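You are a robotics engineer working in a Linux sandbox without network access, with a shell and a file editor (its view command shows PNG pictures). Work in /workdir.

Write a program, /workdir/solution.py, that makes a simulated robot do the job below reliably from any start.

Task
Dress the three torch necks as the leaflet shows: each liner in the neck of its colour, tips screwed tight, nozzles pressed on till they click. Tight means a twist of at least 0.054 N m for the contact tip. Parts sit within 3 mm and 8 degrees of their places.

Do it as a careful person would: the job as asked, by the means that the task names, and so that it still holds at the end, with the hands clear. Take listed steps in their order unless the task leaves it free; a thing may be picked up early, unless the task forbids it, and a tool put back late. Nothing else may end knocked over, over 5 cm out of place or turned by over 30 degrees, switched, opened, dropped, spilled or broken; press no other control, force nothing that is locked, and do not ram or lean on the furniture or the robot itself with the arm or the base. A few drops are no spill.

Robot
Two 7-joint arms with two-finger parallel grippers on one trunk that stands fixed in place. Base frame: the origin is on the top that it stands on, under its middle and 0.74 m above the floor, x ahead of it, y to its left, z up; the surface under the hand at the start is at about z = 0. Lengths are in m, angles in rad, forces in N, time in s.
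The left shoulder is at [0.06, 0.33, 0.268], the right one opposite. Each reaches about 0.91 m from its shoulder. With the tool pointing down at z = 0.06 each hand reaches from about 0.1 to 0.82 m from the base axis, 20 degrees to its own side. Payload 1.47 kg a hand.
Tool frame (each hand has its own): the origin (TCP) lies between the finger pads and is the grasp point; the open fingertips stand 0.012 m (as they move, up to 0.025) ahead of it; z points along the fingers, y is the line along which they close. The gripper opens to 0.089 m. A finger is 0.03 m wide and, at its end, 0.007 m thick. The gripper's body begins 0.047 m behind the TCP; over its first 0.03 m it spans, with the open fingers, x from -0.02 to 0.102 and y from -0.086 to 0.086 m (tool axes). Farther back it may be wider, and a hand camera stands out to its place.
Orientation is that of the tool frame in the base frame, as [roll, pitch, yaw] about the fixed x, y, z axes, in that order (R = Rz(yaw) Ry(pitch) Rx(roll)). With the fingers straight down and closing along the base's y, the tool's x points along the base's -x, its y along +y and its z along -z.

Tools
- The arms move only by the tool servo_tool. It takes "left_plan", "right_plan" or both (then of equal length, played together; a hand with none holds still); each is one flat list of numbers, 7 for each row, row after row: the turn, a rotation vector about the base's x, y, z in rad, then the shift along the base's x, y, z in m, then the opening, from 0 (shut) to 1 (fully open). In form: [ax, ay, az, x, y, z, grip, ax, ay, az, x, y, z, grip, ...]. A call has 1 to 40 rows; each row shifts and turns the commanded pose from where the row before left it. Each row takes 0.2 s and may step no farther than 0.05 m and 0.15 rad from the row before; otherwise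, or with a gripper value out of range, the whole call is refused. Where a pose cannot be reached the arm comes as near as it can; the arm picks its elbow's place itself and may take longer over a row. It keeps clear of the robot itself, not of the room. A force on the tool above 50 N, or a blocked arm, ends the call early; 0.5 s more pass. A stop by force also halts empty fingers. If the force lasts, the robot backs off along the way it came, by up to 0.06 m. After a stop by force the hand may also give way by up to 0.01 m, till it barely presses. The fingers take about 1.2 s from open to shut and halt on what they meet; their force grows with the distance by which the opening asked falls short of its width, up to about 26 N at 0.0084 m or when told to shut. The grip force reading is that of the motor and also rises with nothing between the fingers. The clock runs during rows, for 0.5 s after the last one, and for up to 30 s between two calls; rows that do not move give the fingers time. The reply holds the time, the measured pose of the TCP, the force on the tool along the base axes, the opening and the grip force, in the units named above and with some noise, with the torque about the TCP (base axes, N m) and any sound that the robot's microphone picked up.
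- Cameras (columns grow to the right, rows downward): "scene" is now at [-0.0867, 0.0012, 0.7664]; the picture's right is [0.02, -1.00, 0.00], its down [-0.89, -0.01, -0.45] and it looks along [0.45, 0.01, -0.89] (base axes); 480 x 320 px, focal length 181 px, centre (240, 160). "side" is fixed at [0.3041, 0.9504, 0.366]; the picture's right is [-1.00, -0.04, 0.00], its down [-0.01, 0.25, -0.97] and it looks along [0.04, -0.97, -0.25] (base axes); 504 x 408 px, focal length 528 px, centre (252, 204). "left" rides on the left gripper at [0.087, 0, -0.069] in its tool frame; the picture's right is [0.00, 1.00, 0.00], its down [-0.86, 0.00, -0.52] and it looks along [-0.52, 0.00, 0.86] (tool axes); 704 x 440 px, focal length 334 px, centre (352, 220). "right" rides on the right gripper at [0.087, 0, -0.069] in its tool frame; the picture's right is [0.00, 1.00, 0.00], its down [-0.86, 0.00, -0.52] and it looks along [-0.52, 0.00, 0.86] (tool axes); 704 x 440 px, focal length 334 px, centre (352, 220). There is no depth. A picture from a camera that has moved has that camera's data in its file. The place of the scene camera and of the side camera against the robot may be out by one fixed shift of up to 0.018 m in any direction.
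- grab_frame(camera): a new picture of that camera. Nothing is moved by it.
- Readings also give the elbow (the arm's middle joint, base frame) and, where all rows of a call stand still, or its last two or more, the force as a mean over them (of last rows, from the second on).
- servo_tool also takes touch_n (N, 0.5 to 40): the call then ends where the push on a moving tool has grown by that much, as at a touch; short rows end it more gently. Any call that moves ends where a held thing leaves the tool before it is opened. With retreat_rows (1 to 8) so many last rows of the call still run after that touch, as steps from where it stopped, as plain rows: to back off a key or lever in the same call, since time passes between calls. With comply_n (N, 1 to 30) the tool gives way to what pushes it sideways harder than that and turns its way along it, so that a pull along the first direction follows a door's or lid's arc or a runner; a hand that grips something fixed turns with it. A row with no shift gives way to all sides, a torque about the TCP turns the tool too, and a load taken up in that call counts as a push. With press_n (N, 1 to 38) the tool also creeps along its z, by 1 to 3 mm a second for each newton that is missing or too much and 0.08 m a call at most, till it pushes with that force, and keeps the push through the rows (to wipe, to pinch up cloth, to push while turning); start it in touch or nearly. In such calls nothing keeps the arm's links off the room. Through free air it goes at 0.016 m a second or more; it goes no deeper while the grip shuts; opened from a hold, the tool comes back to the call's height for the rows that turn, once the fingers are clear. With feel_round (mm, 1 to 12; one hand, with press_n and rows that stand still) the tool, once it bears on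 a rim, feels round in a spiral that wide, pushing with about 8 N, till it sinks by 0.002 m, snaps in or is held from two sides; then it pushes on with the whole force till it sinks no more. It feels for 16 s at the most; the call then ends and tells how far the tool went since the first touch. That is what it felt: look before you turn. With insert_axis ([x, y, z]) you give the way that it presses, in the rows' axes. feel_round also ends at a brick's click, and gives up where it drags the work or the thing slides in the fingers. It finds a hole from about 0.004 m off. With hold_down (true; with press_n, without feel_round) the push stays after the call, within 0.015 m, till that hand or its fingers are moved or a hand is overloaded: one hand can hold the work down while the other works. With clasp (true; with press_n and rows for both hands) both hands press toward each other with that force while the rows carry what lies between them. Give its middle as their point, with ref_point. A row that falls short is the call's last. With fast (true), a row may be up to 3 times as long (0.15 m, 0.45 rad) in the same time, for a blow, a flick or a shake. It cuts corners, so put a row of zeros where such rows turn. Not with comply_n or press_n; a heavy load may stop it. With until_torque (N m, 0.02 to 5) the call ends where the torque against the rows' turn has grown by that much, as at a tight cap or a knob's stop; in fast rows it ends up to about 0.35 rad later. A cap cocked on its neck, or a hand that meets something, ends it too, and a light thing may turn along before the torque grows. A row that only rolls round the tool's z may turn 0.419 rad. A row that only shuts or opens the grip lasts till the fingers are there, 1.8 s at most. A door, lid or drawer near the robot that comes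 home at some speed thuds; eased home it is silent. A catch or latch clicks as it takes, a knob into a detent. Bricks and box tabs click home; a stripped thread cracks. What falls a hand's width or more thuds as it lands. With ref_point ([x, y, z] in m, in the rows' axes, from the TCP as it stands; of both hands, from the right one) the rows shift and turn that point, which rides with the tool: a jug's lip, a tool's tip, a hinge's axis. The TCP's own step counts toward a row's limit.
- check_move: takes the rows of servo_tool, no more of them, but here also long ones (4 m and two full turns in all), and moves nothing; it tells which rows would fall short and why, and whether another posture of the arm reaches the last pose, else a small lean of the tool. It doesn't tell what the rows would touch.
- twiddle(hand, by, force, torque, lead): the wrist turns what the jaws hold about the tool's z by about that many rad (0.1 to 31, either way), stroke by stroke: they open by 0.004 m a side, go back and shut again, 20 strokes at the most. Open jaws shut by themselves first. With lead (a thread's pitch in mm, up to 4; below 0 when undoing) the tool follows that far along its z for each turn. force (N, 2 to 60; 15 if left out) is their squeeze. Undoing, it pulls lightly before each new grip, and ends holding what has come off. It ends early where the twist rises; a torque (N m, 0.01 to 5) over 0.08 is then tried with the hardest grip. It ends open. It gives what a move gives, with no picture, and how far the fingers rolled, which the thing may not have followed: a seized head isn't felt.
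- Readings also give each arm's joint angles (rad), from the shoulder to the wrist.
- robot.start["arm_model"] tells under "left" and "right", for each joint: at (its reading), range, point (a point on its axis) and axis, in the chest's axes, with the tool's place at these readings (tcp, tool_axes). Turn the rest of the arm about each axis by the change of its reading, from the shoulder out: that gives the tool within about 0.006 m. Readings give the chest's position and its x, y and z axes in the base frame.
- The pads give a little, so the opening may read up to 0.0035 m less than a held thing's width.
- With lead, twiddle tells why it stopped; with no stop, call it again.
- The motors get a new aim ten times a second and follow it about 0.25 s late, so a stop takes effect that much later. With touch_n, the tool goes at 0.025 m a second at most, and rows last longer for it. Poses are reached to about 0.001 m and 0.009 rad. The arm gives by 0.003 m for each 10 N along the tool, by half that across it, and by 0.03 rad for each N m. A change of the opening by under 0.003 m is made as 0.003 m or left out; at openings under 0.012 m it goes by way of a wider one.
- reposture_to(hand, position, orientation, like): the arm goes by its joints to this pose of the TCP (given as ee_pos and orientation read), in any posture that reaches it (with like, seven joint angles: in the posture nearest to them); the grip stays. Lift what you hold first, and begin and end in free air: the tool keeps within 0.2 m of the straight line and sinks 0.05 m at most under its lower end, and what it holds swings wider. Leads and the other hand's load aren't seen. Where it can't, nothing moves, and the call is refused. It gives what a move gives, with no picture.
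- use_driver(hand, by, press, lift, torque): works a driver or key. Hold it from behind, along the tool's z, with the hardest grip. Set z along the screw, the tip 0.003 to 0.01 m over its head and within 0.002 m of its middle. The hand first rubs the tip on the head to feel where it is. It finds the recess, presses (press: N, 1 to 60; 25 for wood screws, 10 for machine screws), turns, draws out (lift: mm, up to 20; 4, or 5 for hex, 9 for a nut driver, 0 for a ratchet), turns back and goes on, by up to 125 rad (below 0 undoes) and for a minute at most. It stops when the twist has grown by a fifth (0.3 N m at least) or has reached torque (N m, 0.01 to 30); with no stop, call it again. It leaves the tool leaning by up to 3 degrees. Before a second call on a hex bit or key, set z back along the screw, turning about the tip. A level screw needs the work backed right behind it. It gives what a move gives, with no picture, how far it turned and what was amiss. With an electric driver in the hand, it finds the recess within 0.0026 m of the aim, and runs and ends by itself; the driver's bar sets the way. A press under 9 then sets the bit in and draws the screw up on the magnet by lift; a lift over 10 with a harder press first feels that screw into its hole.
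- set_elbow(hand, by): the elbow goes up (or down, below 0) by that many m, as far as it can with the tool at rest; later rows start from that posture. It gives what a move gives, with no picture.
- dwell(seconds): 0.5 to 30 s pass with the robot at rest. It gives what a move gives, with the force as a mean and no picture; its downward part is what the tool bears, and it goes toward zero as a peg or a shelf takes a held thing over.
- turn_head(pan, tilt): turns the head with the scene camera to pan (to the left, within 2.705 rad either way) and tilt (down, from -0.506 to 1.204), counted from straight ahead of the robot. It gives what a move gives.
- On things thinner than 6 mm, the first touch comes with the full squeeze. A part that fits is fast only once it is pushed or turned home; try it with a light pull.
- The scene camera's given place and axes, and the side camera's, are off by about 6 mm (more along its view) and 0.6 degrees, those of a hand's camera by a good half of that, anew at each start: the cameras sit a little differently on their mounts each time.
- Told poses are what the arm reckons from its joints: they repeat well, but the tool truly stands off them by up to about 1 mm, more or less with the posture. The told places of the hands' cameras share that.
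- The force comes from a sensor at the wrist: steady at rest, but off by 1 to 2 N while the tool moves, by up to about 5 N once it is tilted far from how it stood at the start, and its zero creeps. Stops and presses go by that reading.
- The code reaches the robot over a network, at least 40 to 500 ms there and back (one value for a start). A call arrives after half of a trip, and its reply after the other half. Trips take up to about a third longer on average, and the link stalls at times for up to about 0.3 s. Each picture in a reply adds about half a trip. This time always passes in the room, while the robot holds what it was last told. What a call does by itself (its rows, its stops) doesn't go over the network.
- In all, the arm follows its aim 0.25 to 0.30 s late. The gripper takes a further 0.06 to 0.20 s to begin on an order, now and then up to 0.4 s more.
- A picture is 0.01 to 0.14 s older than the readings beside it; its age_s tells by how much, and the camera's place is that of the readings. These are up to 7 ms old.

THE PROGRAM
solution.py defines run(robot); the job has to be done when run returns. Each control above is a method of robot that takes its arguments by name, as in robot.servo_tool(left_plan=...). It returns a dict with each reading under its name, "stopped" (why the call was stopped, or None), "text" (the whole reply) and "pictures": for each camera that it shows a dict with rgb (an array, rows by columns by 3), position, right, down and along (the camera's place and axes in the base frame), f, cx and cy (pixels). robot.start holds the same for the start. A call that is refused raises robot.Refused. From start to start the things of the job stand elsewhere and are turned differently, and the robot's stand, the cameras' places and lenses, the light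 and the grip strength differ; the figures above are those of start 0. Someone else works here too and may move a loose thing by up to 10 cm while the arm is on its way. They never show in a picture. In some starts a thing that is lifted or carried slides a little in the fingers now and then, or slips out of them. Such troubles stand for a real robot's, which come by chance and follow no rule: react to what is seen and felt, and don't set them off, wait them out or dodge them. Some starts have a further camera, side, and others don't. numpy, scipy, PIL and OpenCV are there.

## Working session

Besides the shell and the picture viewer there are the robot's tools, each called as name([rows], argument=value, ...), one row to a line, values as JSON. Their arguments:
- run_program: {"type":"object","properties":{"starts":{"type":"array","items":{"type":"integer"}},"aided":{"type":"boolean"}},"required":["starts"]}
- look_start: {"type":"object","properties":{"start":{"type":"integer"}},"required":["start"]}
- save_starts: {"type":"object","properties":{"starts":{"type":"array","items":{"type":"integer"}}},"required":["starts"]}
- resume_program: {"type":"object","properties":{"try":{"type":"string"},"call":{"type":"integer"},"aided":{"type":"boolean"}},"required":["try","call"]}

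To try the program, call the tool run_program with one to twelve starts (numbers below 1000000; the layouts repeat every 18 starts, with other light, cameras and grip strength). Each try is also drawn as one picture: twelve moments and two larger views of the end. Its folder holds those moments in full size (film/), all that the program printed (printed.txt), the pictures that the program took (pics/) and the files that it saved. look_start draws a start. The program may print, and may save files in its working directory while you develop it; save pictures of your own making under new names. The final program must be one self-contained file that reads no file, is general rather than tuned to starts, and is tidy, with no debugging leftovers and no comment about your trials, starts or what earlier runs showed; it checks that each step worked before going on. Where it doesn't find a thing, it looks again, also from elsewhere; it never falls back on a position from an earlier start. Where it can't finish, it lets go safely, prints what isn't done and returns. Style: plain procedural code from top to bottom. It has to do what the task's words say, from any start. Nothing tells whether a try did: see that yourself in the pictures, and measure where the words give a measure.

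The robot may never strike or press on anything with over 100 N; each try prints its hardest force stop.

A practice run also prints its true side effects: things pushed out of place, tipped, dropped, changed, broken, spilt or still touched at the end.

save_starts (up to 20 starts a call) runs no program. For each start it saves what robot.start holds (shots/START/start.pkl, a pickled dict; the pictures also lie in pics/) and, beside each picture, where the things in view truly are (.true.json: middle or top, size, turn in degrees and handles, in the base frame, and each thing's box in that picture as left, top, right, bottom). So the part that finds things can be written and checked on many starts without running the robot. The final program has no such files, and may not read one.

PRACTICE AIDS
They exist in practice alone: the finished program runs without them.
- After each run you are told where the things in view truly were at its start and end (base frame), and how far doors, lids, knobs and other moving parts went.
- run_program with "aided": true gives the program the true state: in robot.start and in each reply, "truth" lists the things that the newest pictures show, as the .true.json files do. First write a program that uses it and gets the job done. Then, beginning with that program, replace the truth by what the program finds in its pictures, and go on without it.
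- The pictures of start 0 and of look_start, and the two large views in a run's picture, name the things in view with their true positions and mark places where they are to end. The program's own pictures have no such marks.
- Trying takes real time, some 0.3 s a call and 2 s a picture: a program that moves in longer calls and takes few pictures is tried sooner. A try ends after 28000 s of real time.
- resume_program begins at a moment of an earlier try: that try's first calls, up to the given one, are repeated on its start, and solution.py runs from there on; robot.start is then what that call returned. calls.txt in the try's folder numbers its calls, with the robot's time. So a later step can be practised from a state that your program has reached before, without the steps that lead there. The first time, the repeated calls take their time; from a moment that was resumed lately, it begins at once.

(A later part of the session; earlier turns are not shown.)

```bash
cd /workdir; cat src/10_geometry.py src/30_shapes.py; cat src/80_handling.py
```

```text
from itertools import product

import cv2
import numpy as np
from scipy.spatial.transform import Rotation

MM = 0.001
X, Y, Z = np.eye(3)
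DOWN = np.diag([-1.0, 1.0, -1.0])
HANDS = ("left", "right")
OPEN = 0.0888


# ---------------------------------------------------------------- geometry

def unit(v):
    v = np.asarray(v, float)
    return v / (np.linalg.norm(v, axis=-1, keepdims=True) + 1e-12)


def norm(v):
    return np.linalg.norm(v, axis=-1)


def turn(rotvec):
    return Rotation.from_rotvec(rotvec).as_matrix()


def rotvec(R):
    return Rotation.from_matrix(R).as_rotvec()


def pose(R=np.eye(3), p=(0, 0, 0)):
    T = np.eye(4)
    T[:3, :3] = R
    T[:3, 3] = p
    return T


def inverse(T):
    return pose(T[:3, :3].T, -T[:3, :3].T @ T[:3, 3])


def apply(T, points):
    return np.asarray(points) @ T[:3, :3].T + T[:3, 3]


def shifted(T, shift):
    return pose(T[:3, :3], T[:3, 3] + shift)


def frame(axis, hint=(0.6, 0.48, 0.64)):
    """Axes with z along `axis` and x as near to `hint` as can be."""
    z = unit(axis)
    y = unit(np.cross(z, hint))
    return np.stack([np.cross(y, z), y, z], axis=-1)


def ramp(values, zero, one):
    return np.clip((values - zero) / (one - zero), 0, 1)


def grid(*axes):
    return np.stack(np.meshgrid(*axes, indexing="ij"), axis=-1)


def heading(angle):
    return np.stack([np.cos(angle), np.sin(angle), 0.0 * angle], axis=-1)


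def swing(a, b):
    """The shortest rotation that takes direction a to direction b."""
    axis = np.cross(a, b)
    return turn(unit(axis) * np.arctan2(norm(axis), np.dot(a, b)))


def box(T, low, high):
    """A box between two corners given in the axes of T: its pose and its half sizes."""
    low, high = np.array(low, float), np.array(high, float)
    return T @ pose(p=(low + high) / 2), np.abs(high - low) / 2


def stack(boxes):
    return np.array([b[0] for b in boxes]), np.array([b[1] for b in boxes])


def point_gaps(points, boxes):
    """Distance of each point from each box."""
    poses, halves = stack(boxes)
    local = np.einsum("...mi,mij->...mj", points[..., None, :] - poses[:, :3, 3], poses[:, :3, :3])
    outside = np.abs(local) - halves
    return norm(np.maximum(outside, 0)) + np.minimum(outside.max(-1), 0)


def box_gaps(frames, carried, boxes):
    """Least gap between the boxes and the boxes carried square in each of the frames (separating axes)."""
    own_poses, own_halves = stack(carried)
    gaps = np.full(len(frames), 1.0)
    own = frames[:, :3, :3].transpose(0, 2, 1)
    reach = (norm(own_poses[:, :3, 3]) + norm(own_halves)).max()
    distances = point_gaps(frames[:, :3, 3], boxes)
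    for (T, half), distance in zip(boxes, distances.T):
        near = distance < reach + 0.04
        a, b = own[near], T[:3, :3].T
        crossed = unit(np.cross(a[:, :, None], b[None, None]).reshape(-1, 9, 3))
        axes = np.concatenate([a, np.broadcast_to(b, a.shape), crossed], axis=1)
        local = axes @ a.transpose(0, 2, 1)
        apart = np.abs(axes @ (frames[near, :3, 3] - T[:3, 3])[..., None] + local @ own_poses[:, :3, 3].T)
        apart -= np.abs(local) @ own_halves.T + (np.abs(axes @ b.T) @ half)[..., None]
        apart[norm(axes) < 0.5] = -1
        gaps[near] = np.minimum(gaps[near], apart.max(1).min(1))
    return gaps


def box_hits(origin, directions, T, half):
    """How far the rays run till they meet the box; infinite where they miss."""
    start = apply(inverse(T), origin)
    along = directions @ T[:3, :3] + 1e-12
    a, b = (-half - start) / along, (half - start) / along
    enter, leave = np.minimum(a, b).max(-1), np.maximum(a, b).min(-1)
    return np.where((enter < leave) & (enter > 0), enter, np.inf)


def ball_hits(origin, directions, centre, size):
    along = directions @ (centre - origin)
    depth = size ** 2 - norm(centre - origin) ** 2 + along ** 2
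    return np.where((depth > 0) & (along > size), along - np.sqrt(np.abs(depth)), np.inf)


def climb(score, starts, spread, rounds=5, count=80):
    """The best row found by trying rows ever closer around the best ones so far, and its score."""
    random = np.random.default_rng(len(starts))
    rows = np.array(starts, float)
    for level in range(rounds):
        leaders = rows[np.argsort(-score(rows))[:max(1, 6 - 2 * level)]]
        tries = leaders[np.arange(count) % len(leaders)]
        rows = np.vstack([leaders, tries + random.normal(size=tries.shape) * spread * 0.6 ** level])
    scores = score(rows)
    return rows[scores.argmax()], scores.max()


# ---------------------------------------------------------------- shapes of the parts

# Outer profile from foot to top as (height, radius), and the bores at the foot and at the top, in mm.
LINER = ([(0, 2.5), (50, 2.5)], (0, 0))
SHAPES = {
    "blue liner": LINER, "red liner": LINER, "yellow liner": LINER,
    "ring": ([(0, 11.5), (12, 11.5)], (7.3, 7.3)),
    "diffuser": ([(0, 10), (14, 10)], (7.3, 7.3)),
    "tip": ([(0, 6.6), (14, 6.6), (14, 6), (25.4, 6), (37.2, 3.6)], (4.5, 0)),
    "nozzle": ([(0, 12.8), (12, 12.8), (12, 12), (32, 12), (54, 9.3)], (0, 7.6)),
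    "collar": ([(77, 11.2), (92, 11.2)], (0, 0)),
    "stem": ([(92, 6.85), (117, 6.85), (118.5, 5.65), (118.5, 4.25), (127, 4.0)], (0, 0)),
}
# The height of each part's foot when it is home, and how much of its length the fingers leave bare to put it there.
SEATS = {"blue liner": 0.092, "red liner": 0.092, "yellow liner": 0.092,
         "ring": 0.092, "diffuser": 0.104, "tip": 0.118, "nozzle": 0.104}
BARE = {"blue liner": 0.034, "red liner": 0.034, "yellow liner": 0.034,
        "ring": 0.003, "diffuser": 0.004, "tip": 0.016, "nozzle": 0.027}


def profile(kind):
    return np.array(SHAPES[kind][0], float) * MM


def length(kind):
    return profile(kind)[-1, 0]


def radius(kind):
    return profile(kind)[:, 1].max()


def middle(kind, T):
    return apply(T, length(kind) / 2 * Z)


def part_box(kind, T, margin=0.0):
    r = radius(kind) + margin
    return box(T, [-r, -r, profile(kind)[0, 0] - margin], [r, r, length(kind) + margin])


def flipped(kind, T):
    """The same room taken up, end for end."""
    return T @ pose(turn(np.pi * X), length(kind) * Z)


def inside_solid(kind, points, eyes):
    """Whether the way from each point to its eye leads through the solid; all in the solid's axes."""
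    heights, radii = profile(kind).T
    rays = eyes[:, None] - points
    nearest = -(points[..., :2] * rays[..., :2]).sum(-1) / ((rays[..., :2] ** 2).sum(-1) + 1e-12)
    steps = np.concatenate([np.maximum(nearest, 2e-4)[..., None], (heights - points[..., 2:]) / (rays[..., 2:] + 1e-12)], axis=-1)
    probes = points[..., None, :] + steps[..., None] * rays[..., None, :]
    wall = np.interp(probes[..., 2], heights + np.linspace(-1e-6, 1e-6, len(heights)), radii, left=0, right=0)
    off_axis = norm(probes[..., :2])
    through_bore = (off_axis[..., 1:] < (min(SHAPES[kind][1]) + 0.1) * MM).all(-1)
    return ((steps > 1e-4) & (steps < 1) & (off_axis < wall - 0.2 * MM)).any(-1) & ~through_bore


def contour(kind, eyes, spacing):
    """Points on the edges that a round solid shows to each eye, their directions, which are seen, which bound it."""
    corners = profile(kind)
    bearing, distance = np.arctan2(eyes[:, 1], eyes[:, 0])[:, None], norm(eyes[:, :2])[:, None] + 1e-9
    points, tangents, seen, bounding = [], [], [], []

    def add(angles, r, h, tangent, visible, outer):
        c, s = np.cos(angles), np.sin(angles)
        points.append(np.stack([r * c, r * s, h + 0 * c], -1))
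        tangents.append(np.stack([tangent[0] * c - tangent[1] * s, tangent[0] * s + tangent[1] * c, tangent[2] + 0 * c], -1))
        seen.append(np.broadcast_to(visible, c.shape))
        bounding.append(np.broadcast_to(outer, c.shape))

    for low, high in zip(corners, corners[1:]):
        count = int((high[0] - low[0]) / spacing)
        if count:
            h, r = (low + (np.arange(count)[:, None] + 0.5) / count * (high - low)).T
            slope = (high[1] - low[1]) / (high[0] - low[0])
            cosine = (r + (eyes[:, 2:] - h) * slope) / distance
            for side in (1, -1):
                add(bearing + side * np.arccos(np.clip(cosine, -1, 1)), r, h, (slope, 0, 1), np.abs(cosine) < 1, True)
    faces = unit(np.diff(np.vstack([corners[0] * [1, 0], corners, corners[-1] * [1, 0]]), axis=0))
    for (h, r), below, above in zip(corners, faces, faces[1:]):
        if below[1] * above[0] - below[0] * above[1] > 0.4:
            angles = bearing + np.linspace(0, 2 * np.pi, max(8, int(6.28 * r / spacing)), endpoint=False)
            facing = [face[0] * (distance * np.cos(angles - bearing) - r) - face[1] * (eyes[:, 2:] - h) > 0
                      for face in (below, above)]
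            add(angles, r, h, (0, 1, 0), facing[0] | facing[1], facing[0] != facing[1])
    for bore, h, side in zip(np.array(SHAPES[kind][1]) * MM, corners[[0, -1], 0], (-1, 1)):
        if bore:
            angles = bearing + np.linspace(0, 2 * np.pi, max(8, int(4 * bore / spacing)), endpoint=False)
            rise = side * (eyes[:, 2:] - h)
            through = 2 * min(SHAPES[kind][1]) * MM * np.cos(angles - bearing) * rise > 1.1 * length(kind) * distance
            add(angles, bore, h, (0, 1, 0), (rise > 0.3 * distance) | ((rise < 0) & through), False)
    return tuple(np.concatenate(column, axis=1) for column in (points, tangents, seen, bounding))


# ---------------------------------------------------------------- taking parts up, passing them over, putting them down

def back_from(T, distance):
    return shifted(T, -distance * T[:3, 2])


def grip(job, hand, kind, T, use, width):
    """Shut the fingers on a part that lies at T and should be this wide; whether they hold it."""
    set_grip(job, hand, 0)
    felt = opening(job, hand)
    if not 0.7 * width - 0.5 * MM < felt < width + 3.5 * MM:
        return False
    U = inverse(tool_pose(job, hand)) @ T
    axis, centre = U[:3, 2], middle(kind, U)
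    axis = unit(axis * ([1, 0, 1] if abs(axis[1]) < 0.7 else [0, 1, 0]))
    U = pose(swing(U[:3, 2], axis) @ U[:3, :3], centre * [1, 0, 1] - axis * length(kind) / 2)
    job["held"][hand] = {"kind": kind, "pose": U, "width": felt, "use": use, "troubles": 0}
    return True


def let_go(job, hand, slack=0.012):
    job["held"][hand] = None
    set_grip(job, hand, opening(job, hand) + slack)


def choose_grasp(job, kind):
    """The part of this kind that is the easiest to take, or else one that lies in its way; and the grasp."""
    search(job, kind)
    if not believed(job, kind):
        raise Hopeless(f"no {kind} is to be found")
    plans = [(part, plan_grasp(job, part)) for part in believed(job, kind)]
    part, grasp = min(plans, key=lambda plan: plan[1]["cost"] + 8 * (1 - plan[0]["fit"]) if plan[1] else np.inf)
    if grasp:
        return part, grasp
    if plan_grasp(job | {"parts": []}, part):
        for neighbour in sorted(job["parts"], key=lambda entry: norm(entry["pose"][:3, 3] - part["pose"][:3, 3]))[1:4]:
            grasp = neighbour["fit"] > SURE and plan_grasp(job, neighbour)
            if grasp:
                return neighbour, grasp
    part["fit"] = SURE
    raise Trouble(f"the {kind} can't be got at")


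def hover_over(job, part, grasp):
    """Bring a hand before the part and look again, till the grasp suits what is seen; that grasp."""
    for _ in range(4):
        hand, kind = grasp["hand"], part["kind"]
        park(job, other(hand))
        set_grip(job, hand, grasp["opening"])
        travel(job, hand, grasp["joints"], back_from(grasp["tool"], APPROACH))
        update_parts(job, look(job, hand))
        if part["seen"] < (0.25 if part.get("examined") else 0.4):
            part["fit"] = min(part["fit"], SURE)
            raise Trouble(f"the {kind} isn't as it was seen before")
        again = plan_grasp(job, part, near=(hand, grasp["tool"]))
        if again is None:
            break
        if (again["hand"] == hand and np.abs(again["joints"] - grasp["joints"]).max() < 0.35
                and norm(again["tool"][:3, 3] - grasp["tool"][:3, 3]) < 0.015):
            return again
        grasp = again
    raise Trouble(f"no grasp suits the {part['kind']}")


def pick(job, wanted):
    """Take up a part of this kind, or one that has to be put aside first."""
    part, grasp = choose_grasp(job, wanted)
    grasp = hover_over(job, part, grasp)
    kind, hand, target = part["kind"], grasp["hand"], grasp["tool"]
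    set_grip(job, hand, grasp["opening"])
    move(job, hand, back_from(target, APPROACH - 0.01))
    if not can_move(job, hand, target):
        raise Trouble(f"the {hand} arm can't reach the {kind}")
    part["fit"] = SURE
    if not move(job, hand, target, 0.005, touch_n=5) and norm(tool_pose(job, hand)[:3, 3] - target[:3, 3]) > 2 * MM:
        raise Trouble(f"the fingers met something on their way to the {kind}")
    settle(job, hand, np.zeros(3), target[:3, 3])
    if "liner" in kind and abs(part["pose"][2, 2]) < 0.05 and not move_by(job, hand, -4 * MM * Z, 0.0006, touch_n=2):
        move_by(job, hand, (finger_end(grasp["width"]) - finger_end(grasp["opening"]) + 0.8 * MM) * Z)
    if not grip(job, hand, kind, grasp["pose"], grasp["use"] if kind == wanted else "shift", grasp["width"]):
        set_grip(job, hand, grasp["opening"])
        raise Trouble(f"the fingers missed the {kind}")
    forget(job, part)
    if "liner" in kind and abs(part["pose"][2, 2]) > 0.95:
        move_by(job, hand, 0.024 * Z, 0.008)
    move(job, hand, back_from(job["aim"][hand], APPROACH), 0.015)


def gauge(job, hand, views):
    """Find from both hands' views how a part truly sits in the fingers; the fit."""
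    held = job["held"][hand]
    kind, expected = held["kind"], held["pose"]
    tool = views[HANDS.index(hand)]["camera"] @ inverse(job["mounts"][hand])
    centre = middle(kind, expected)
    slide = np.array([3 * MM, 3 * MM, min(0.1, 2.5 * length(kind))])

    def place(x, swell=0):
        T = tool @ pose(turn([x[4], x[2], x[5]]), centre + [x[0], x[3], x[1]]) @ shifted(expected, -centre)
        return T @ np.diag([1 + swell, 1 + swell, 1, 1])

    def score(xs):
        rows = np.hstack([apply(tool, centre + np.outer(xs[:, 0], X) + np.outer(xs[:, 1], Z)),
                          turn(np.outer(xs[:, 2], Y)) @ expected[:3, 2] @ tool[:3, :3].T])
        return np.mean([outline_fit(view, kind, rows, False) for view in views], axis=0) - 0.05 * np.sqrt(norm(xs / slide))

    tries = np.random.default_rng(0).normal(size=(2400, 3)) * slide * np.linspace(0, 3, 2400)[:, None]
    first, fit = climb(score, tries, slide / 4, 4, 100)
    first = np.pad(first, (0, 5))
    items = [(view, solid_edges(kind), lambda x, k=k: place(first + x, x[6 + k])) for k, view in enumerate(views)]
    x, _ = fit_edges(items, [*slide / 4, 0.3 * MM, 0.008, 0.008, 0.03, 0.03], (2.5, 2, 1.5, 1.5))
    held["pose"] = inverse(tool) @ place(first + x)
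    return fit


def taking_pose(kind, T, giver, side):
    """The other hand's grasp of the part's top, with its fingers at right angles to the giver's."""
    width = 2 * np.interp(BARE[kind] + 2 * MM, *profile(kind).T)
    return tool_at(frame(-T[:3, 2], side * giver[:3, 1]), apply(T, BARE[kind] * Z), 0, 0, width), width


def clear_spots(job):
    """Places on the table before the robot, and how far each is from everything."""
    spots = grid(np.arange(0.15, 0.4, 0.03), np.arange(-0.33, 0.34, 0.03), [0.0]).reshape(-1, 3)
    return spots, point_gaps(spots, room_boxes(job)).min(1)


def plan_passing(job, giver):
    """Where the giver shows the part, and from which side the other hand takes it."""
    held, taker = job["held"][giver], other(giver)
    kind, toward = held["kind"], np.sign(job["arms"][taker]["foot"][1])
    spots, room = clear_spots(job)
    central = (np.abs(spots[:, 1]) < 0.16) & (spots[:, 0] > 0.2)
    shows, costs = [], []
    for spot, gap in zip(spots[central][::2], room[central][::2]):
        for height, rise, swerve in product((0.1, 0.15, 0.21), (0.8, 0.55), (0, 0.4, -0.4)):
            axis = np.cos(rise) * heading(toward * np.pi / 2 + swerve) + np.sin(rise) * Z
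            tool = frame(axis, -Z) @ frame(held["pose"][:3, 2], Z).T
            shows.append(pose(tool, spot + height * Z - tool @ middle(kind, held["pose"])))
            costs.append(8 * height + ramp(gap, 0.07, 0) + abs(swerve) + abs(rise - 0.8) + 3 * abs(spot[1]))
    shows, boxes = np.array(shows), room_boxes(job)
    postures, costs = rate_poses(job, giver, shows, costs, -0.05 * shows[:, :3, 2], hand_boxes(job, giver, held["width"] + 0.016),
                                 boxes, arm_body(job, taker, job["park"][taker]), clear=0.012)
    plans = []
    for k in [k for k in np.argsort(costs)[:60] if np.isfinite(costs[k])]:
        joints = solve_joints(job["arms"][giver], shows[k][None], postures[k][None], 6)[0][0]
        takes, widths = zip(*(taking_pose(kind, shows[k] @ held["pose"], shows[k], side) for side in (1, -1)))
        takes = np.array([back_from(T, 0.02) for T in takes])
        body = (placed(shows[k], gripper_boxes(held["width"]))[4:], *arm_body(job, giver, joints)[1:])
        far, rated = rate_poses(job, taker, takes, [0, 0], -0.04 * takes[:, :3, 2], gripper_boxes(widths[0] + 0.016), boxes, body, clear=0.012)
        if np.isfinite(rated.min()):
            plans.append((costs[k] + rated.min(), k, joints, (1, -1)[rated.argmin()], far[rated.argmin()]))
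        if len(plans) == 6:
            break
    for _, k, joints, side, far in sorted(plans, key=lambda plan: plan[:2])[:3]:
        route = free_way(job, giver, joints)
        if route:
            return shows[k], route, side, far
    raise Trouble(f"no room to pass the {kind} over")


def pass_over(job, giver):
    """Let the other hand take the part by its top."""
    held, taker = job["held"][giver], other(giver)
    kind = held["kind"]
    park(job, taker)
    show, route, side, far = plan_passing(job, giver)
    follow_route(job, giver, route, show)
    target, width = taking_pose(kind, show @ held["pose"], show, side)
    set_grip(job, taker, width + 0.016)
    travel(job, taker, far, back_from(target, 0.06))
    gauge(job, giver, [look(job, hand) for hand in HANDS])
    T = tool_pose(job, giver) @ held["pose"]
    target, _ = taking_pose(kind, T, tool_pose(job, giver), side)
    fingers = placed(tool_pose(job, giver), gripper_boxes(held["width"]))
    depths = np.array([back_from(target, k * MM) for k in np.arange(0, 7, 0.5)])
    gaps = box_gaps(depths, gripper_boxes(width + 0.016) + finger_boxes(width), fingers)
    if gaps.max() < 1.5 * MM:
        held["use"] = "shift"
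        raise Trouble(f"too little of the {kind} is bare")
    target = depths[(gaps >= 1.5 * MM).argmax()]
    move(job, taker, back_from(target, 0.035))
    if not move(job, taker, target, 0.004, touch_n=4):
        if norm(tool_pose(job, taker)[:3, 3] - target[:3, 3]) > 4 * MM:
            raise Trouble(f"the fingers met something on their way to the {kind}")
        move(job, taker, back_from(job["aim"][taker], 1 * MM))
    if not grip(job, taker, kind, T, "fit", width):
        set_grip(job, taker, width + 0.016)
        raise Trouble(f"the fingers missed the {kind}")
    let_go(job, giver, 0.016)
    move(job, giver, back_from(job["aim"][giver], 0.05))


def put_down(job, hand):
    """Put the held part on a clear place where it is easy to take up again; rings and diffusers on an end."""
    held = job["held"][hand]
    kind, carried = held["kind"], gripper_boxes(held["width"] + 0.012) + finger_boxes(held["width"])
    spots, room = clear_spots(job)
    merit = 4 * ramp(room, 0.08, 0.02) + 12 * np.abs(norm(spots - job["arms"][hand]["foot"]) - 0.3)
    targets, costs = [], []
    for lean in np.radians(np.arange(-54, 55, 6)):
        R = turn(lean * Y) @ DOWN
        rise = min(1.0, abs(R[2] @ held["pose"][:3, 2]))
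        height = rise * length(kind) / 2 + np.sqrt(1 - rise ** 2) * radius(kind)
        T = pose(R, height * Z - R @ middle(kind, held["pose"]))
        drop = max(0.0, 1 * MM - box_gaps(T[None], carried, [TABLE])[0])
        if kind in ("ring", "diffuser"):
            cost = 150 * (height + drop - length(kind) / 2) + 5 * (rise < 0.72)
        else:
            cost = 150 * (height + drop - radius(kind))
        for k, yaw in product(np.argsort(merit)[:10], np.arange(0, 6.2, 0.39)):
            targets.append(pose(turn(yaw * Z), spots[k] + drop * Z) @ T)
            costs.append(merit[k] + cost + abs(lean) + 0.5 * abs(targets[-1][0, :3] @ held["pose"][:3, 2]))
    park(job, other(hand))
    postures, costs = rate_poses(job, hand, np.array(targets), costs, APPROACH * Z, carried, room_boxes(job),
                                 arm_body(job, other(hand)))
    target = targets[go_to_best(job, hand, np.array([shifted(T, APPROACH * Z) for T in targets]), postures, costs)]
    move(job, hand, shifted(target, 0.012 * Z), 0.01)
    move(job, hand, shifted(target, -3 * MM * Z), 0.002, touch_n=3)
    T = tool_pose(job, hand) @ held["pose"]
    let_go(job, hand)
    move_by(job, hand, APPROACH * Z)
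    note_loss(job, kind, middle(kind, T))
    update_parts(job, look(job, hand))


def make_safe(job):
    """After a trouble: open what holds nothing, and draw each low hand back from whatever it is near."""
    for hand in sorted(HANDS, key=lambda hand: bool(job["held"][hand])):
        try:
            if not job["held"][hand] and job["grip"][hand] == 0:
                set_grip(job, hand, opening(job, hand) + 0.012)
            T, carried = tool_pose(job, hand), hand_boxes(job, hand)
            boxes = room_boxes(job) + arm_body(job, other(hand))[0] + [TABLE]
            ways = [np.array([shifted(T, k * way) for k in (0, 0.01, 0.025, 0.04)]) for way in (Z, -T[:3, 2])]
            gaps = [box_gaps(way, carried, boxes) for way in ways]
            k = np.argmax([gap.sum() for gap in gaps])
            if gaps[k][0] < 0.012 or (T[2, 3] < 0.2 and gaps[k].min() > 0.01):
                job["aim"][hand] = T
                move(job, hand, ways[k][-1], 0.005, touch_n=15)
        except Trouble:
            continue
```

```bash
cd /workdir; cat src/85_necks.py src/90_job.py; cat dev/load.py dev/why.py dev/t.py dev/debug.py
```

```text
# ---------------------------------------------------------------- work at a neck

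# For each kind: how low its foot is taken while held, and how low it must have got to be let go.
DEPTHS = {"liner": (0.099, 0.114), "ring": (0.104, 0.123), "diffuser": (0.106, 0.123), "tip": (0.118, 0.1245), "nozzle": (0.108, 0.116)}
# For each kind: the opening at which the fingertips bear on its top, and the push that takes it home.
PUSHES = {"liner": (0.0, 4), "ring": (0.017, 5), "diffuser": (0.0165, 5), "nozzle": (0.0145, 25)}
TIP_TORQUE, TIP_LEAD = 0.09, 1.0


def family(kind):
    return kind.split()[-1]


def neck_solids(job, colour):
    """A neck and what it wears, as (kind, pose)."""
    T = pose(p=job["necks"][colour])
    return [("collar", T), ("stem", T)] + [(kind, shifted(T, SEATS[kind] * Z)) for kind in job["dressed"][colour]]


def neck_top(job, colour):
    return max(T[2, 3] + length(kind) for kind, T in neck_solids(job, colour))


def foot_of(job, hand):
    return apply(tool_pose(job, hand), job["held"][hand]["pose"][:3, 3]) + job["bias"][hand]


def register(job, view, colour, screens=()):
    """Shift the view's camera across its line of sight till the neck lies where the picture shows it."""
    solids = neck_solids(job, colour)
    across = frame(job["necks"][colour] + 0.11 * Z - eye(view))[:, :2]
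    items = [(view, solid_edges(kind, [solid for solid in solids if solid[0] != kind] + list(screens)),
              lambda x, T=T: shifted(T, across @ x)) for kind, T in solids]
    shift = across @ fit_edges(items, [2 * MM, 2 * MM], (5, 3, 2, 1.5))[0]
    view["camera"] = shifted(view["camera"], -shift)
    job["bias"][view["hand"]] = view["tool"][:3, 3] - shift - tool_pose(job, view["hand"])[:3, 3]
    return view


def bring_to_neck(job, hand, kind, colour):
    """Set the hand over the neck, with the part or to work on it, and the other hand's camera where it sees both."""
    spotter, neck, width = other(hand), job["necks"][colour], 2 * radius(kind)
    U = job["held"][hand]["pose"] if job["held"][hand] else inverse(tool_at(DOWN, BARE[kind] * Z, 0, 0, width))
    low, high = DEPTHS[family(kind)][0], neck_top(job, colour) + 0.02 + length(kind) * (not job["held"][hand])
    targets = np.array([pose(turn(yaw * Z), neck + low * Z) @ inverse(U) for yaw in np.arange(0, 6.2, np.pi / 12)])
    park(job, spotter)
    postures, costs = rate_poses(job, hand, targets, 0.5 + 0.5 * targets[:, 0, 0], (high - low) * Z, gripper_boxes(width + 0.012),
                                 room_boxes(job, neck=colour), arm_body(job, spotter))
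    go_to_best(job, hand, np.array([shifted(T, (high - low) * Z) for T in targets]), postures, costs)
    tool = tool_pose(job, hand)
    bare = apply(tool @ U, np.linspace(0.05, 0.6, 8)[:, None] * length(kind) * Z)[:8 * bool(job["held"][hand])]
    boxes, centres, radii = arm_body(job, hand)
    sweep = placed(shifted(tool, (low - high) * Z), gripper_boxes(width + 0.012))[6:]
    if kind == "tip":
        sweep += disc_boxes(neck + 0.21 * Z, 0.11, 0.1)
    sight = unit(apply(tool, CAMERA[:3, 3]) - bare.mean(0)) if len(bare) else Z

    def liking(sights):
        return 5 * ramp(sights @ sight, 0.2, 0.9) + 5 * ("liner" in kind) * ramp(np.abs(sights @ tool[:3, 1]), 0.7, 0.2)

    probes = np.vstack([bare, neck + np.outer([0.09, 0.1, 0.11, 0.12], Z)])
    go_to_best(job, spotter, *rate_looks(job, spotter, probes, (0.3, 0.15, 0.5), (0.23, 0.27, 0.31), liking,
                                         (boxes[:12], centres, radii), colour, sweep))
    set_grip(job, spotter, OPEN)


def line_up(job, hand, colour):
    """Stand the held part on the neck's axis, a little above it."""
    held = job["held"][hand]
    kind = held["kind"]
    for _ in range(3):
        screens = [(kind, tool_pose(job, hand) @ held["pose"])]
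        gauge(job, hand, [register(job, look(job, name, colour), colour, screens) for name in HANDS])
        goal = job["necks"][colour] + (neck_top(job, colour) + 5 * MM) * Z - job["bias"][hand]
        T = job["aim"][hand] @ held["pose"]
        target = pose(swing(T[:3, 2], Z) @ T[:3, :3], goal) @ inverse(held["pose"])
        boxes = room_boxes(job, neck=colour) + arm_body(job, other(hand))[0]
        if box_gaps(target[None], hand_boxes(job, hand), boxes)[0] < 2 * MM or not can_move(job, hand, target):
            raise Trouble(f"the {kind} has turned in the fingers")
        move(job, hand, target, 0.005, touch_n=5)
        if norm((T[:3, 3] - goal) * [1, 1, 0.3]) < 1.5 * MM and T[2, 2] > np.cos(0.05):
            break
    settle(job, hand, held["pose"][:3, 3], goal)


def press(job, hand, force, rows=5, **options):
    """Push straight down with this force; what was heard and felt."""
    reply = call(job, "servo_tool", **{hand + "_plan": [0, 0, 0, 0, 0, 0, job["grip"][hand]] * rows}, press_n=force, **options)
    job["aim"][hand] = tool_pose(job, hand)
    return reply["text"]


def lower(job, hand, depth, enough):
    """Lower the held part toward the depth, feeling for the way where it bears on a rim; whether it got far enough."""
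    for _ in range(2):
        if foot_of(job, hand)[2] > enough:
            move_by(job, hand, (depth - foot_of(job, hand)[2]) * Z, 0.0015, touch_n=3)
        if foot_of(job, hand)[2] > enough:
            press(job, hand, 8, feel_round=3)
    return foot_of(job, hand)[2] < enough


def set_on(job, hand, colour):
    """Put the held part onto the neck and let go of it."""
    kind = job["held"][hand]["kind"]
    for _ in range(3):
        line_up(job, hand, colour)
        if lower(job, hand, *DEPTHS[family(kind)]):
            if kind in ("tip", "nozzle"):
                press(job, hand, 6)
            let_go(job, hand)
            return
        move_by(job, hand, (neck_top(job, colour) + 5 * MM - foot_of(job, hand)[2]) * Z, 0.005)
    raise Trouble(f"the {kind} doesn't go onto the {colour} neck")


def height_on_neck(job, kind, colour, views):
    """How far the part stands above its seat on this neck, or None where the views don't show it there."""
    covers, seat = neck_solids(job, colour), pose(p=job["necks"][colour] + SEATS[kind] * Z)
    shifts = grid([0, -0.7, 0.7], [0, -0.7, 0.7], np.arange(-1, 30, 0.5)).reshape(-1, 3) * MM
    rows = as_row(kind, seat) + np.pad(shifts, ((0, 0), (0, 3)))
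    fits = np.mean([outline_fit(view, kind, rows, False, covers) for view in views], axis=0)
    first = shifts[fits.argmax()]
    items = [(view, solid_edges(kind, covers), lambda x: shifted(seat, first + x)) for view in views]
    lift = first[2] + fit_edges(items, [0.5 * MM, 0.5 * MM, 1.5 * MM], (2.5, 2, 1.5))[0][2]
    return lift if fits.max() > 0.37 else None


def inspect(job, hand, kind, colour):
    """Draw the hand up from the neck and see how far the part stands above its seat; None if it isn't there."""
    T = tool_pose(job, hand)
    move_by(job, hand, max(0.0, SEATS[kind] + length(kind) + 0.06 - T[2, 3]) * Z, 0.012)
    screens = [(kind, pose(p=job["necks"][colour] + (SEATS[kind] + k) * Z)) for k in (0, 0.01, 0.02) if "liner" not in kind]
    return height_on_neck(job, kind, colour, [register(job, look(job, name, colour), colour, screens) for name in HANDS])


def stand_over(job, hand, colour, height, width):
    """Set the empty hand upright on the neck's axis, its fingertips at this height."""
    R = job["aim"][hand][:3, :3]
    goal = job["necks"][colour] + (height + finger_end(width)) * Z - job["bias"][hand]
    move(job, hand, pose(swing(R[:, 2], -Z) @ R, goal), 0.005, touch_n=6)
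    settle(job, hand, finger_end(width) * Z, goal - finger_end(width) * Z)


def push_home(job, hand, kind, colour, lift, harder):
    """Push a part down to its seat with the fingertips; whether it clicked."""
    width, force = PUSHES[family(kind)]
    top = SEATS[kind] + length(kind)
    stand_over(job, hand, colour, top + lift + 0.012, width)
    set_grip(job, hand, width)
    move_by(job, hand, -(lift + 0.014) * Z, 0.002, touch_n=3)
    heard = press(job, hand, force * (1.4 if harder else 1), 10)
    move_by(job, hand, 0.03 * Z, 0.008)
    set_grip(job, hand, 0.04)
    return "heard" in heard


def screw_tight(job, hand, colour, lift):
    """Turn the tip down its thread till the wrist feels the twist; whether it did."""
    set_grip(job, hand, 0.024)
    stand_over(job, hand, colour, SEATS["tip"] + length("tip") + lift + 5 * MM, 0.012)
    stand_over(job, hand, colour, SEATS["tip"] + BARE["tip"] + lift, 0.012)
    for _ in range(3):
        text = call(job, "twiddle", hand=hand, by=28, lead=TIP_LEAD, torque=TIP_TORQUE)["text"]
        job["aim"][hand] = tool_pose(job, hand)
        if "stopped" in text:
            break
    set_grip(job, hand, 0.03)
    return "rose to the torque" in text


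def finish(job, hand, kind, colour):
    """Bring a part that was let go on a neck to its seat and see that it is there; False if it isn't on the neck."""
    fast = kind not in ("tip", "nozzle")
    for attempt in range(4):
        lift = inspect(job, hand, kind, colour)
        if lift is None or (lift < 2 * MM and fast):
            return lift is not None
        if kind == "tip":
            fast = screw_tight(job, hand, colour, lift)
        else:
            fast = push_home(job, hand, kind, colour, lift, attempt > 0) or fast or attempt > 0
    raise Hopeless(f"the {kind} doesn't go home on the {colour} neck")


# ---------------------------------------------------------------- the job

def holder(job):
    return next((hand for hand in HANDS if job["held"][hand]), None)


def fetch(job, kind):
    """Get a part of this kind into a hand that holds it by its top; that hand."""
    for _ in range(5):
        if not holder(job):
            pick(job, kind)
        hand = holder(job)
        held = job["held"][hand]
        if held["use"] == "shift" or held["troubles"] > 2:
            put_down(job, hand)
        elif held["use"] == "pass":
            pass_over(job, hand)
        else:
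            return hand
    raise Trouble(f"the {kind} still lies awkwardly")


def take_note(job, trouble):
    """Shun the postures in which a trouble came up, and count it against the hold on the part."""
    print(f"{trouble}; trying again")
    if not isinstance(trouble, Slip):
        for hand, goal in job["goal"].items():
            job["failed"][hand].append(goal)
    if holder(job):
        job["held"][holder(job)]["troubles"] += 1


def dress(job, kind, colour):
    """Put one part onto one neck, beginning anew from wherever a trouble leaves things.

    Where a part may be on the neck already, the neck is checked as often as `doubts` says before another is fetched.
    """
    job["failed"], doubts, hand = {hand: [] for hand in HANDS}, 0, None
    for _ in range(20):
        try:
            if doubts and not holder(job):
                hand = other(hand)
                bring_to_neck(job, hand, kind, colour)
            else:
                hand, doubts = fetch(job, kind), 1
                bring_to_neck(job, hand, kind, colour)
                doubts = 2
                set_on(job, hand, colour)
            if finish(job, hand, kind, colour):
                job["dressed"][colour].append(kind)
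                return
            print(f"the {kind} isn't to be seen on the {colour} neck")
            doubts -= 1
            if doubts:
                note_loss(job, kind, job["necks"][colour])
        except Trouble as trouble:
            take_note(job, trouble)
            make_safe(job)
    raise Hopeless(f"the {kind} for the {colour} neck gave too much trouble")


def let_go_safely(job):
    """Put down whatever is held, and take both hands away."""
    for hand in HANDS * 2:
        try:
            make_safe(job)
            if job["held"][hand]:
                put_down(job, hand)
            park(job, hand)
        except Trouble as trouble:
            print(trouble)


def begin(robot):
    """All that is known at the start; till the table is seen, the room above it counts as taken."""
    arms = {hand: arm_model(robot.start, hand) for hand in HANDS}
    job = {"robot": robot, "reading": robot.start, "arms": arms, "stand": stand_boxes(arms),
           "park": {hand: park_posture(arms[hand]) for hand in HANDS},
           "furniture": [box(np.eye(4), [x, -1, 0], [1, 1, z]) for x, z in ((0.2, 0.18), (0.48, 0.28), (0.62, 1.5))],
           "block": None, "necks": {}, "dressed": {colour: [] for colour in NECK_COLOURS},
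           "parts": [], "lost": [], "tours": {}, "scans": 0, "goal": {}, "failed": {hand: [] for hand in HANDS}, "held": dict.fromkeys(HANDS),
           "random": np.random.default_rng(0), "mounts": {}, "tints": {}, "bias": {}, "grip": dict.fromkeys(HANDS, 1.0)}
    job["aim"] = {hand: tool_pose(job, hand) for hand in HANDS}
    return job


def run(robot):
    job = begin(robot)
    steps = {colour: [colour + " liner", "ring", "diffuser", "tip", "nozzle"] for colour in NECK_COLOURS}
    try:
        survey(job)
    except Trouble as trouble:
        print(trouble)
    for step, colour in product(range(5), job["necks"]):
        if len(job["dressed"][colour]) == step:
            try:
                dress(job, steps[colour][step], colour)
            except Hopeless as reason:
                print(reason)
                let_go_safely(job)
    let_go_safely(job)
    missing = [f"{kind} on the {colour} neck" for colour in steps for kind in steps[colour] if kind not in job["dressed"][colour]]
    print("Not done: " + ", ".join(missing) if missing else "All three necks are dressed.")
import pickle,glob,time,json,sys,os
for f in sorted(glob.glob('/workdir/src/*.py')): exec(compile(open(f).read(),f,'exec'))
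np.set_printoptions(suppress=True,linewidth=200)
def mvec(M):
    D=inverse(CAMERA)@M; return (np.r_[D[:3,3],rotvec(D[:3,:3])]*1000).round(2)
def mount_of(m):
    m=np.array(m)*1e-3
    return CAMERA@pose(turn(m[3:]),m[:3])
def truths(layout):
    T={}
    for f in glob.glob(f'/workdir/shots/{layout%18}/pics/*.true.json'):
        for t in json.load(open(f))['things']: T[(t['name'],tuple(t['centre']))]=t
    out=[]
    for t in T.values():
        n=t['name']; k=n.replace(' wire','') if 'liner' in n else n.split()[-1]
        if k=='leaflet': out.append((k,t)); continue
        a=heading(np.radians(t['yaw'])) if t['tilt']>45 else Z
        out.append((k,pose(frame(a,X if a[2] else Z),np.array(t['centre'])-a*length(k)/2)))
    return out
def bgr(view,sc=1): return cv2.resize((np.clip(view['rgb'][...,::-1],0,1)*255).astype(np.uint8),None,fx=sc,fy=sc,interpolation=cv2.INTER_CUBIC)
def dots(im,uv,sc=1,col=(0,0,255),r=0):
    for u in (np.reshape(uv,(-1,2))+.5)*sc-.5:
        if abs(u).max()<1e4: cv2.circle(im,(int(round(u[0])),int(round(u[1]))),r,col,-1)
def drawbox(im,view,b,sc=1,col=(0,255,0)):
    T,h=b; C=np.array([[i,j,k] for i in(-1,1) for j in(-1,1) for k in(-1,1)])
    P=apply(T,C*h)
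    if apply(inverse(view['camera']),P)[:,2].min()<.01: return
    uv=project(view,P)
    for i in range(8):
        for j in range(i):
            if abs(C[i]-C[j]).sum()==2: cv2.line(im,tuple(((uv[i]*sc+.5)).astype(int)),tuple((uv[j]*sc+.5).astype(int)),col,1,cv2.LINE_AA)
def tile(ims,cols):
    h=max(i.shape[0] for i in ims); w=max(i.shape[1] for i in ims); M=np.zeros((-(-len(ims)//cols)*h,cols*w,3),np.uint8)
    for k,i in enumerate(ims): M[k//cols*h:k//cols*h+i.shape[0],k%cols*w:k%cols*w+i.shape[1]]=i
    return M
def fake_job(layout,dressed=()):
    st=pickle.load(open(f'/workdir/shots/{layout}/start.pkl','rb')); arms={k:arm_model(st,k) for k in HANDS}
    tr=truths(layout); nb=[T for k,T in tr if k=='blue liner'][0][:3,3]*[1,1,0]; N=nb+[-.065,-.25,0]; lf=[T for k,T in tr if k=='leaflet'][0]
    necks={'blue':N+.085*Y,'red':N,'yellow':N-.085*Y}; T=pose(p=N)
    F=[box(T,[-0.025,-0.137,0],[0.061,0.137,0.006]),box(T,[-0.007,-0.12,0],[0.046,0.12,0.032])]+[box(T @ pose(p=[x, y, 0]), [-0.007, -0.007, 0], [0.007, 0.007, 0.011]) for x, y in product((-0.014, 0.05), (-0.126, 0.126))]+[box(pose(p=f),[-0.009,-0.013,0],[0.038,0.013,0.07]) for f in necks.values()]
    a=np.radians(lf['yaw']+90); TL=pose(turn(a*Z),np.array(lf['centre'])*[1,1,0]-.0965*heading(a))@pose(turn((LEAFLET_LEAN-np.pi/2)*Y))
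    F+=bound_boxes(N)+[box(pose(p=nb),[-.017,-.076,0],[.017,.076,.022]),box(TL,[-.004,-.216,-.17],[LEAFLET_SLANT+.008,.216,.004])]
    job={'reading':dict(st),'arms':arms,'held':{h:None for h in HANDS},'necks':necks,'dressed':{c:list(dressed) for c in necks},'stand':stand_boxes(arms),'furniture':F,
      'parts':[{'kind':k,'pose':T,'fit':1} for k,T in tr if k!='leaflet'],'goal':{},'failed':{h:[] for h in HANDS},'random':np.random.default_rng(0),'bias':{h:np.zeros(3) for h in HANDS},'park':{h:park_posture(arms[h]) for h in HANDS}}
    for h in HANDS: put(job,h,job['park'][h])
    return job
def put(job,h,q):
    T=tool_poses(job['arms'][h],q)[0]; job['reading'].update({h+'_joint angles':q,h+'_ee_pos':T[:3,3],h+'_orientation':Rotation.from_matrix(T[:3,:3]).as_euler('xyz')})
def rundir(r): return glob.glob(f'/workdir/runs/{r}*')[0]
def dumps(r,tags=None):
    d=rundir(r); out=[]
    with open(d+'/dump.pkl','rb') as f:
        while True:
            try: e=pickle.load(f)
            except EOFError: break
            if tags is None or e[0] in tags: out.append(e)
    return out
def revive(r,job,v,neck=None,keep=True):
    f=picfile(r,v['n'])
    v=dict(v); v['rgb']=cv2.GaussianBlur(cv2.imread(f)[...,::-1].astype(np.float32)/255,(0,0),0.6); C=v['camera']
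    v['depth']=depth_picture(v,v['boxes']+room_boxes(job,neck=neck,loose=False),v['balls']) if not keep else None
    if keep:
        prepare(job,v,room_boxes(job,neck=neck,loose=False)); v['camera']=C
    return v
def crop(v,pt,half=45,sc=3,marks=()):
    im=bgr(v,sc)
    for P,col in marks: dots(im,project(v,P),sc,col)
    u=((project(v,pt)+.5)*sc).astype(int); H=half*sc
    im=cv2.copyMakeBorder(im,H,H,H,H,0); u=np.clip(u,0,[im.shape[1]-2*H,im.shape[0]-2*H])
    return im[u[1]:u[1]+2*H,u[0]:u[0]+2*H][::-1,::-1].copy()
def label(im,t): cv2.putText(im,str(t),(2,12),0,.42,(0,255,255),1); return im
def truth_of(tr,kind,p):
    T=[t for t in tr if (t['name'].replace(' wire','') if 'liner' in t['name'] else t['name'].split()[-1])==kind]
    return min(T,key=lambda t:norm(np.array(t['centre'])-p)) if T else None

_PF={}
def picfile(r,n):
    if r not in _PF:
        d=rundir(r); ns=[int(l.split()[0]) for l in open(d+'/log.txt') if l.split()[1:2]==['pic']]
        fs=sorted([f for f in glob.glob(d+'/pics/*.png') if not os.path.basename(f).startswith('000')],key=lambda f:int(os.path.basename(f).split('_')[0]))
        _PF[r]=dict(zip(ns,fs[len(fs)-len(ns):]))
    return _PF[r][n]

def renew(job,r):
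    """give a dumped job the present arm model"""
    lay=int(rundir(r).split('start')[-1])%18; old=job['arms']
    for h in HANDS:
        a=old[h]; st={'arm_model':{h:{'point':a['points'],'axis':a['axes'],'tool_axes':a['tool'][:3,:3].T,'tcp':a['tool'][:3,3],'at':a['at'],'range':a['range']}},'chest axes':np.eye(3),'chest position':np.zeros(3)}
        old[h]=arm_model(st,h)
    job['stand']=stand_boxes(old); return job
def why(job,part,use='shift',slack=.008):
    boxes=room_boxes(job,part=part); O=[o for o in grasp_options(part['kind'],part['pose']) if o[0]==use]
    for width in sorted({round(o[4],4) for o in O}):
        G=[o for o in O if round(o[4],4)==width]; T=np.array([o[1] for o in G]); carried=gripper_boxes(width+slack)+finger_boxes(width)
        tab=box_gaps(T,carried[:12],[TABLE]); room=np.min([box_gaps(np.array([back_from(t,s*APPROACH) for t in T]),carried,boxes) for s in(0,.3,.6,1)],axis=0)
        def fg(gr,c,r): return (point_gaps((c-T[:,None,:3,3])@T[:,:3,:3],gr).min(2)-r).min(1)
        post=fg(OPEN_GRIPPER[:11],np.vstack([job['arms'][h]['post'] for h in HANDS]),.07)
        a=job['arms']; foot=fg(carried,np.vstack([a[h]['centres'][a[h]['links']==0] for h in HANDS]),.058)
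        m=tab>.0007; m2=m&(room>.0015); m3=m2&(post>.004); m4=m3&(foot>.004)
        print('width',width,len(T),'table',m.sum(),'room',m2.sum(),'post',m3.sum(),'foot',m4.sum(),'best post',post[m2].max(initial=-1).round(4),'best room',room[m].max().round(4))
        for hand in HANDS:
            if not m4.sum(): break
            arm=a[hand]; body=arm_body(job,other(hand),job['park'][other(hand)]); res=[]
            for twist,wrist in POSTURES:
                q,ok=solve_joints(arm,T[m4],elbow_up_seeds(arm,T[m4],twist,wrist),16)
                F=np.array([back_from(t,APPROACH) for t in T[m4]]); q2,ok2=solve_joints(arm,F,q,5); ok&=ok2
                gap=np.minimum(*(body_gaps(job,hand,x,carried,boxes,body) for x in(q,q2))); mar=np.minimum(*(joint_margin(arm,x) for x in(q,q2)))
                res.append('%d/%d/%d(%.0f,%.2f)'%(ok.sum(),(ok&(mar>.08)).sum(),(ok&(mar>.08)&(gap>.004)).sum(),gap[ok&(mar>.08)].max(initial=-1)*1e3,mar[ok&(gap>.004)].max(initial=-9)))
            print('  ',hand,' '.join(res))
        if m4.sum(): print('   z',np.unique(T[m4][:,:3,2].round(2),axis=0)[:8].tolist())
exec(open('/workdir/dev/load.py').read()); exec(open('/workdir/dev/why.py').read())
for r,k in (('019_start27','tip'),('019_start47','nozzle')):
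    job=renew(dumps(r,('update',))[-1][2][0],r); job['failed']={h:[] for h in HANDS}
    for p in job['parts']:
        if p['fit']>.4 and p['kind']==k: print(k,p['pose'][:3,2].round(2),middle(k,p['pose']).round(3)); why(job,p)
print(job['arms']['left']['range'])


# ================================================================ dev only
import pickle as _pk, time as _tm, traceback as _tb
np.set_printoptions(suppress=True,linewidth=220)
_LOG=open('log.txt','w'); _S={'n':0,'truth':[],'k':0}
_T0=_tm.time()
def log(*a): print(*a,file=_LOG,flush=True)
def _mm(v,d=1): return (np.asarray(v)*1000).round(d)
def _kind(n): return n.replace(' wire','') if 'liner' in n else n.split()[-1]
def _near(kind,p):
    T=[t for t in _S['truth'] if _kind(t['name'])==kind]
    if not T: return ''
    t=min(T,key=lambda t:norm(np.array(t['centre'])-p)); return f"| truth d={_mm(np.array(t['centre'])-p)} tilt {t['tilt']} yaw {t['yaw']} z {t['foot_top_z']}"
def _state(job): return {k:v for k,v in job.items() if k!='robot' and k!='reading'}|{'reading':{k:v for k,v in job['reading'].items() if k!='pictures'}}
def _err(h,r):
    if 'job' not in _S: return ''
    T=tool_pose({'reading':r},h); A=_S['job']['aim'][h]
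    return 'e %s %s'%(_mm(T[:3,3]-A[:3,3]),_mm(rotvec(T[:3,:3]@A[:3,:3].T),0))
class _Robot:
    def __init__(s,r): s._r=r; s.start=r.start; s.Refused=r.Refused
    def __getattr__(s,name):
        def f(**kw):
            _S['n']+=1
            try: r=getattr(s._r,name)(**kw)
            except s._r.Refused as e: log(' ',_S['n'],name,'REFUSED',e); raise
            if 'truth' in r: _S['truth']=r['truth']
            if name=='grab_frame': _S['pic']=r['pictures'][kw['camera']]; log(' ',_S['n'],'pic',kw['camera']); return r
            if name=='check_move':
                if 'fall short' in r['text']: log('  check',r['text'][:300])
                return r
            h=kw.get('hand') or ('left' if 'left_plan' in kw else 'right' if 'right_plan' in kw else _S.get('h','left')); _S['h']=h
            extra=[l[:110].replace(': the force on the tool changed by as much as was asked; the commanded pose is now the measured one',' touch').replace(': the force on the tool changed by as much as was asked; the commanded pose is now',' touch') for l in r['text'].split('\n') if l and not l.startswith(('left_','right_','clock','chest','head','left joints','right joints','hardest press','stops so far'))]
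            opt={k:v for k,v in kw.items() if k in('touch_n','press_n','feel_round','torque','until_torque')}
            log(' ',_S['n'],name[:5],h[0],r['clock'],_mm(r[h+'_ee_pos']),'F',r[h+'_ft_force'],'Tz',r[h+'_ft_torque'][2],'w',r[h+'_grip_width'],opt or '',_err(h,r),
                np.round(r[h+'_joint angles'],2) if any('reach' in e or 'block' in e for e in extra) or (name=='reposture_to' and np.abs(np.array(kw['like'])-r[h+'_joint angles']).max()>.15) else '',extra or '')
            return r
        return f
def _wrap(name,after=None,before=None):
    f=globals()[name]
    def g(*a,**k):
        t=_tm.process_time()
        if before: before(*a,**k)
        else: log(name,*[x for x in a if isinstance(x,(str,float))])
        r=f(*a,**k)
        if after: after(r,*a,**k)
        return r
    globals()[name]=g
def _dump(tag,*things):
    def slim(x):
        if isinstance(x,dict) and 'rgb' in x: return {k:v for k,v in x.items() if k in('tool','camera','width','f','centre','hand','boxes','balls','tint','n')}
        if isinstance(x,dict) and 'robot' in x: return _state(x)
        if isinstance(x,list): return [slim(y) for y in x]
        return x
    with open('dump.pkl','ab') as f: _pk.dump((tag,_S['n'],[slim(x) for x in things],_S['truth']),f)
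_nop=lambda *a,**k:None
_wrap('snap',lambda r,*a:r.update(n=_S['n']),_nop)
_wrap('sift',lambda r,views,kind,L:log('   sift %.2f'%r[0],_mm(middle(kind,r[1])),r[1][:3,2].round(2),_near(kind,middle(kind,r[1]))),lambda views,kind,L:_dump('sift',views,kind,L,_S['job']))
_wrap('scan',None,lambda job,kind,spot,count,L:log('scan',_mm(spot,0),count,len(L)))
for _n in('pick','pass_over','put_down','bring_to_neck','set_on','finish','push_home','screw_tight','make_safe','examine'): _wrap(_n)
def _b(job,kind,colour): log('=====',kind,colour,'after call',_S['n'],'cpu',round(_tm.process_time()),'wall',round(_tm.time()-_T0)); _S['k']=0; _dump('dress',job,kind,colour)
_wrap('dress',None,_b); _wrap('begin',lambda r,*a:_S.update(job=r),_nop)
def _a(r,job):
    log('necks',{c:_mm(p[:2]) for c,p in job['necks'].items()})
    for p in sorted(job['parts'],key=lambda p:p['kind']): log('   part',p['kind'],_mm(middle(p['kind'],p['pose']),0),p['pose'][:3,2].round(2),round(p['fit'],2))
_wrap('survey',_a)
def _a(r,job,view):
    if view['n']>40:
        for p in job['parts']:
            c=middle(p['kind'],p['pose'])
            if p['seen'] and (norm(c-eye(view))<.19 or p['fit']<SURE): log('   part',p['kind'],_mm(c),'yaw %.0f rise %.2f'%(np.degrees(np.arctan2(p['pose'][1,2],p['pose'][0,2])),p['pose'][2,2]),'seen %.2f fit %.2f'%(p['seen'],p['fit']),_near(p['kind'],c))
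_wrap('update_parts',_a,lambda job,view:_dump('update',job,view))
_wrap('plan_grasp',lambda g,job,part,**k:log('   plan',part['kind'],_mm(middle(part['kind'],part['pose'])[:2],0),g and (g['use'],g['hand'],round(float(g['cost']),1),'tilt %.0f'%np.degrees(np.arccos(-g['tool'][2,2])))),_nop)
def _a(r,job,hand,views):
    H=job['held'][hand]; T=shifted(tool_pose(job,hand),job['bias'].get(hand,0))@H['pose']; c=middle(H['kind'],T)
    log('   gauge fit %.2f'%r,'in tool',_mm(H['pose'][:3,3]),H['pose'][:3,2].round(3),'moved',_mm(H['pose'][:3,3]-_S['was'][:3,3]),'foot',_mm(T[:3,3]),T[:3,2].round(3),'bias',{h[0]:_mm(b) for h,b in job['bias'].items()},_near(H['kind'],c))
def _b(job,hand,views): _S['was']=job['held'][hand]['pose']; _dump('gauge',job,hand,views)
_wrap('gauge',_a,_b)
_wrap('lower',lambda r,job,hand,*d:log('   lowered to',_mm(foot_of(job,hand)),_near(job['held'][hand]['kind'],foot_of(job,hand))),_nop)
_wrap('height_on_neck',lambda r,job,kind,colour,views:log('   lift',r and _mm(r),_near(kind,job['necks'][colour]+(SEATS[kind]+length(kind)/2)*Z)),lambda job,kind,colour,views:_dump('height',job,kind,colour,views))
_wrap('free_fit',lambda r,views,kind,T:log('   free fit %.2f'%r[1],_mm(middle(kind,r[0])),r[0][:3,2].round(2),_near(kind,middle(kind,r[0]))),lambda views,kind,T:_dump('free',views,kind,T))
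_print=print
def print(*a,**k):
    _print(*a,**k)
    if 'file' not in k:
        log('!!!',*a); _S['k']+=1
        if _S['k']>6 or isinstance(a[0],Hopeless): raise _Abort
class _Abort(BaseException): pass
_run=run
def run(robot):
    try: _run(_Robot(robot))
    except _Abort: pass
    except Exception: log("!!! CRASH",_tb.format_exc())
    finally: log('cpu',round(_tm.process_time()),'wall',round(_tm.time()-_T0))
```

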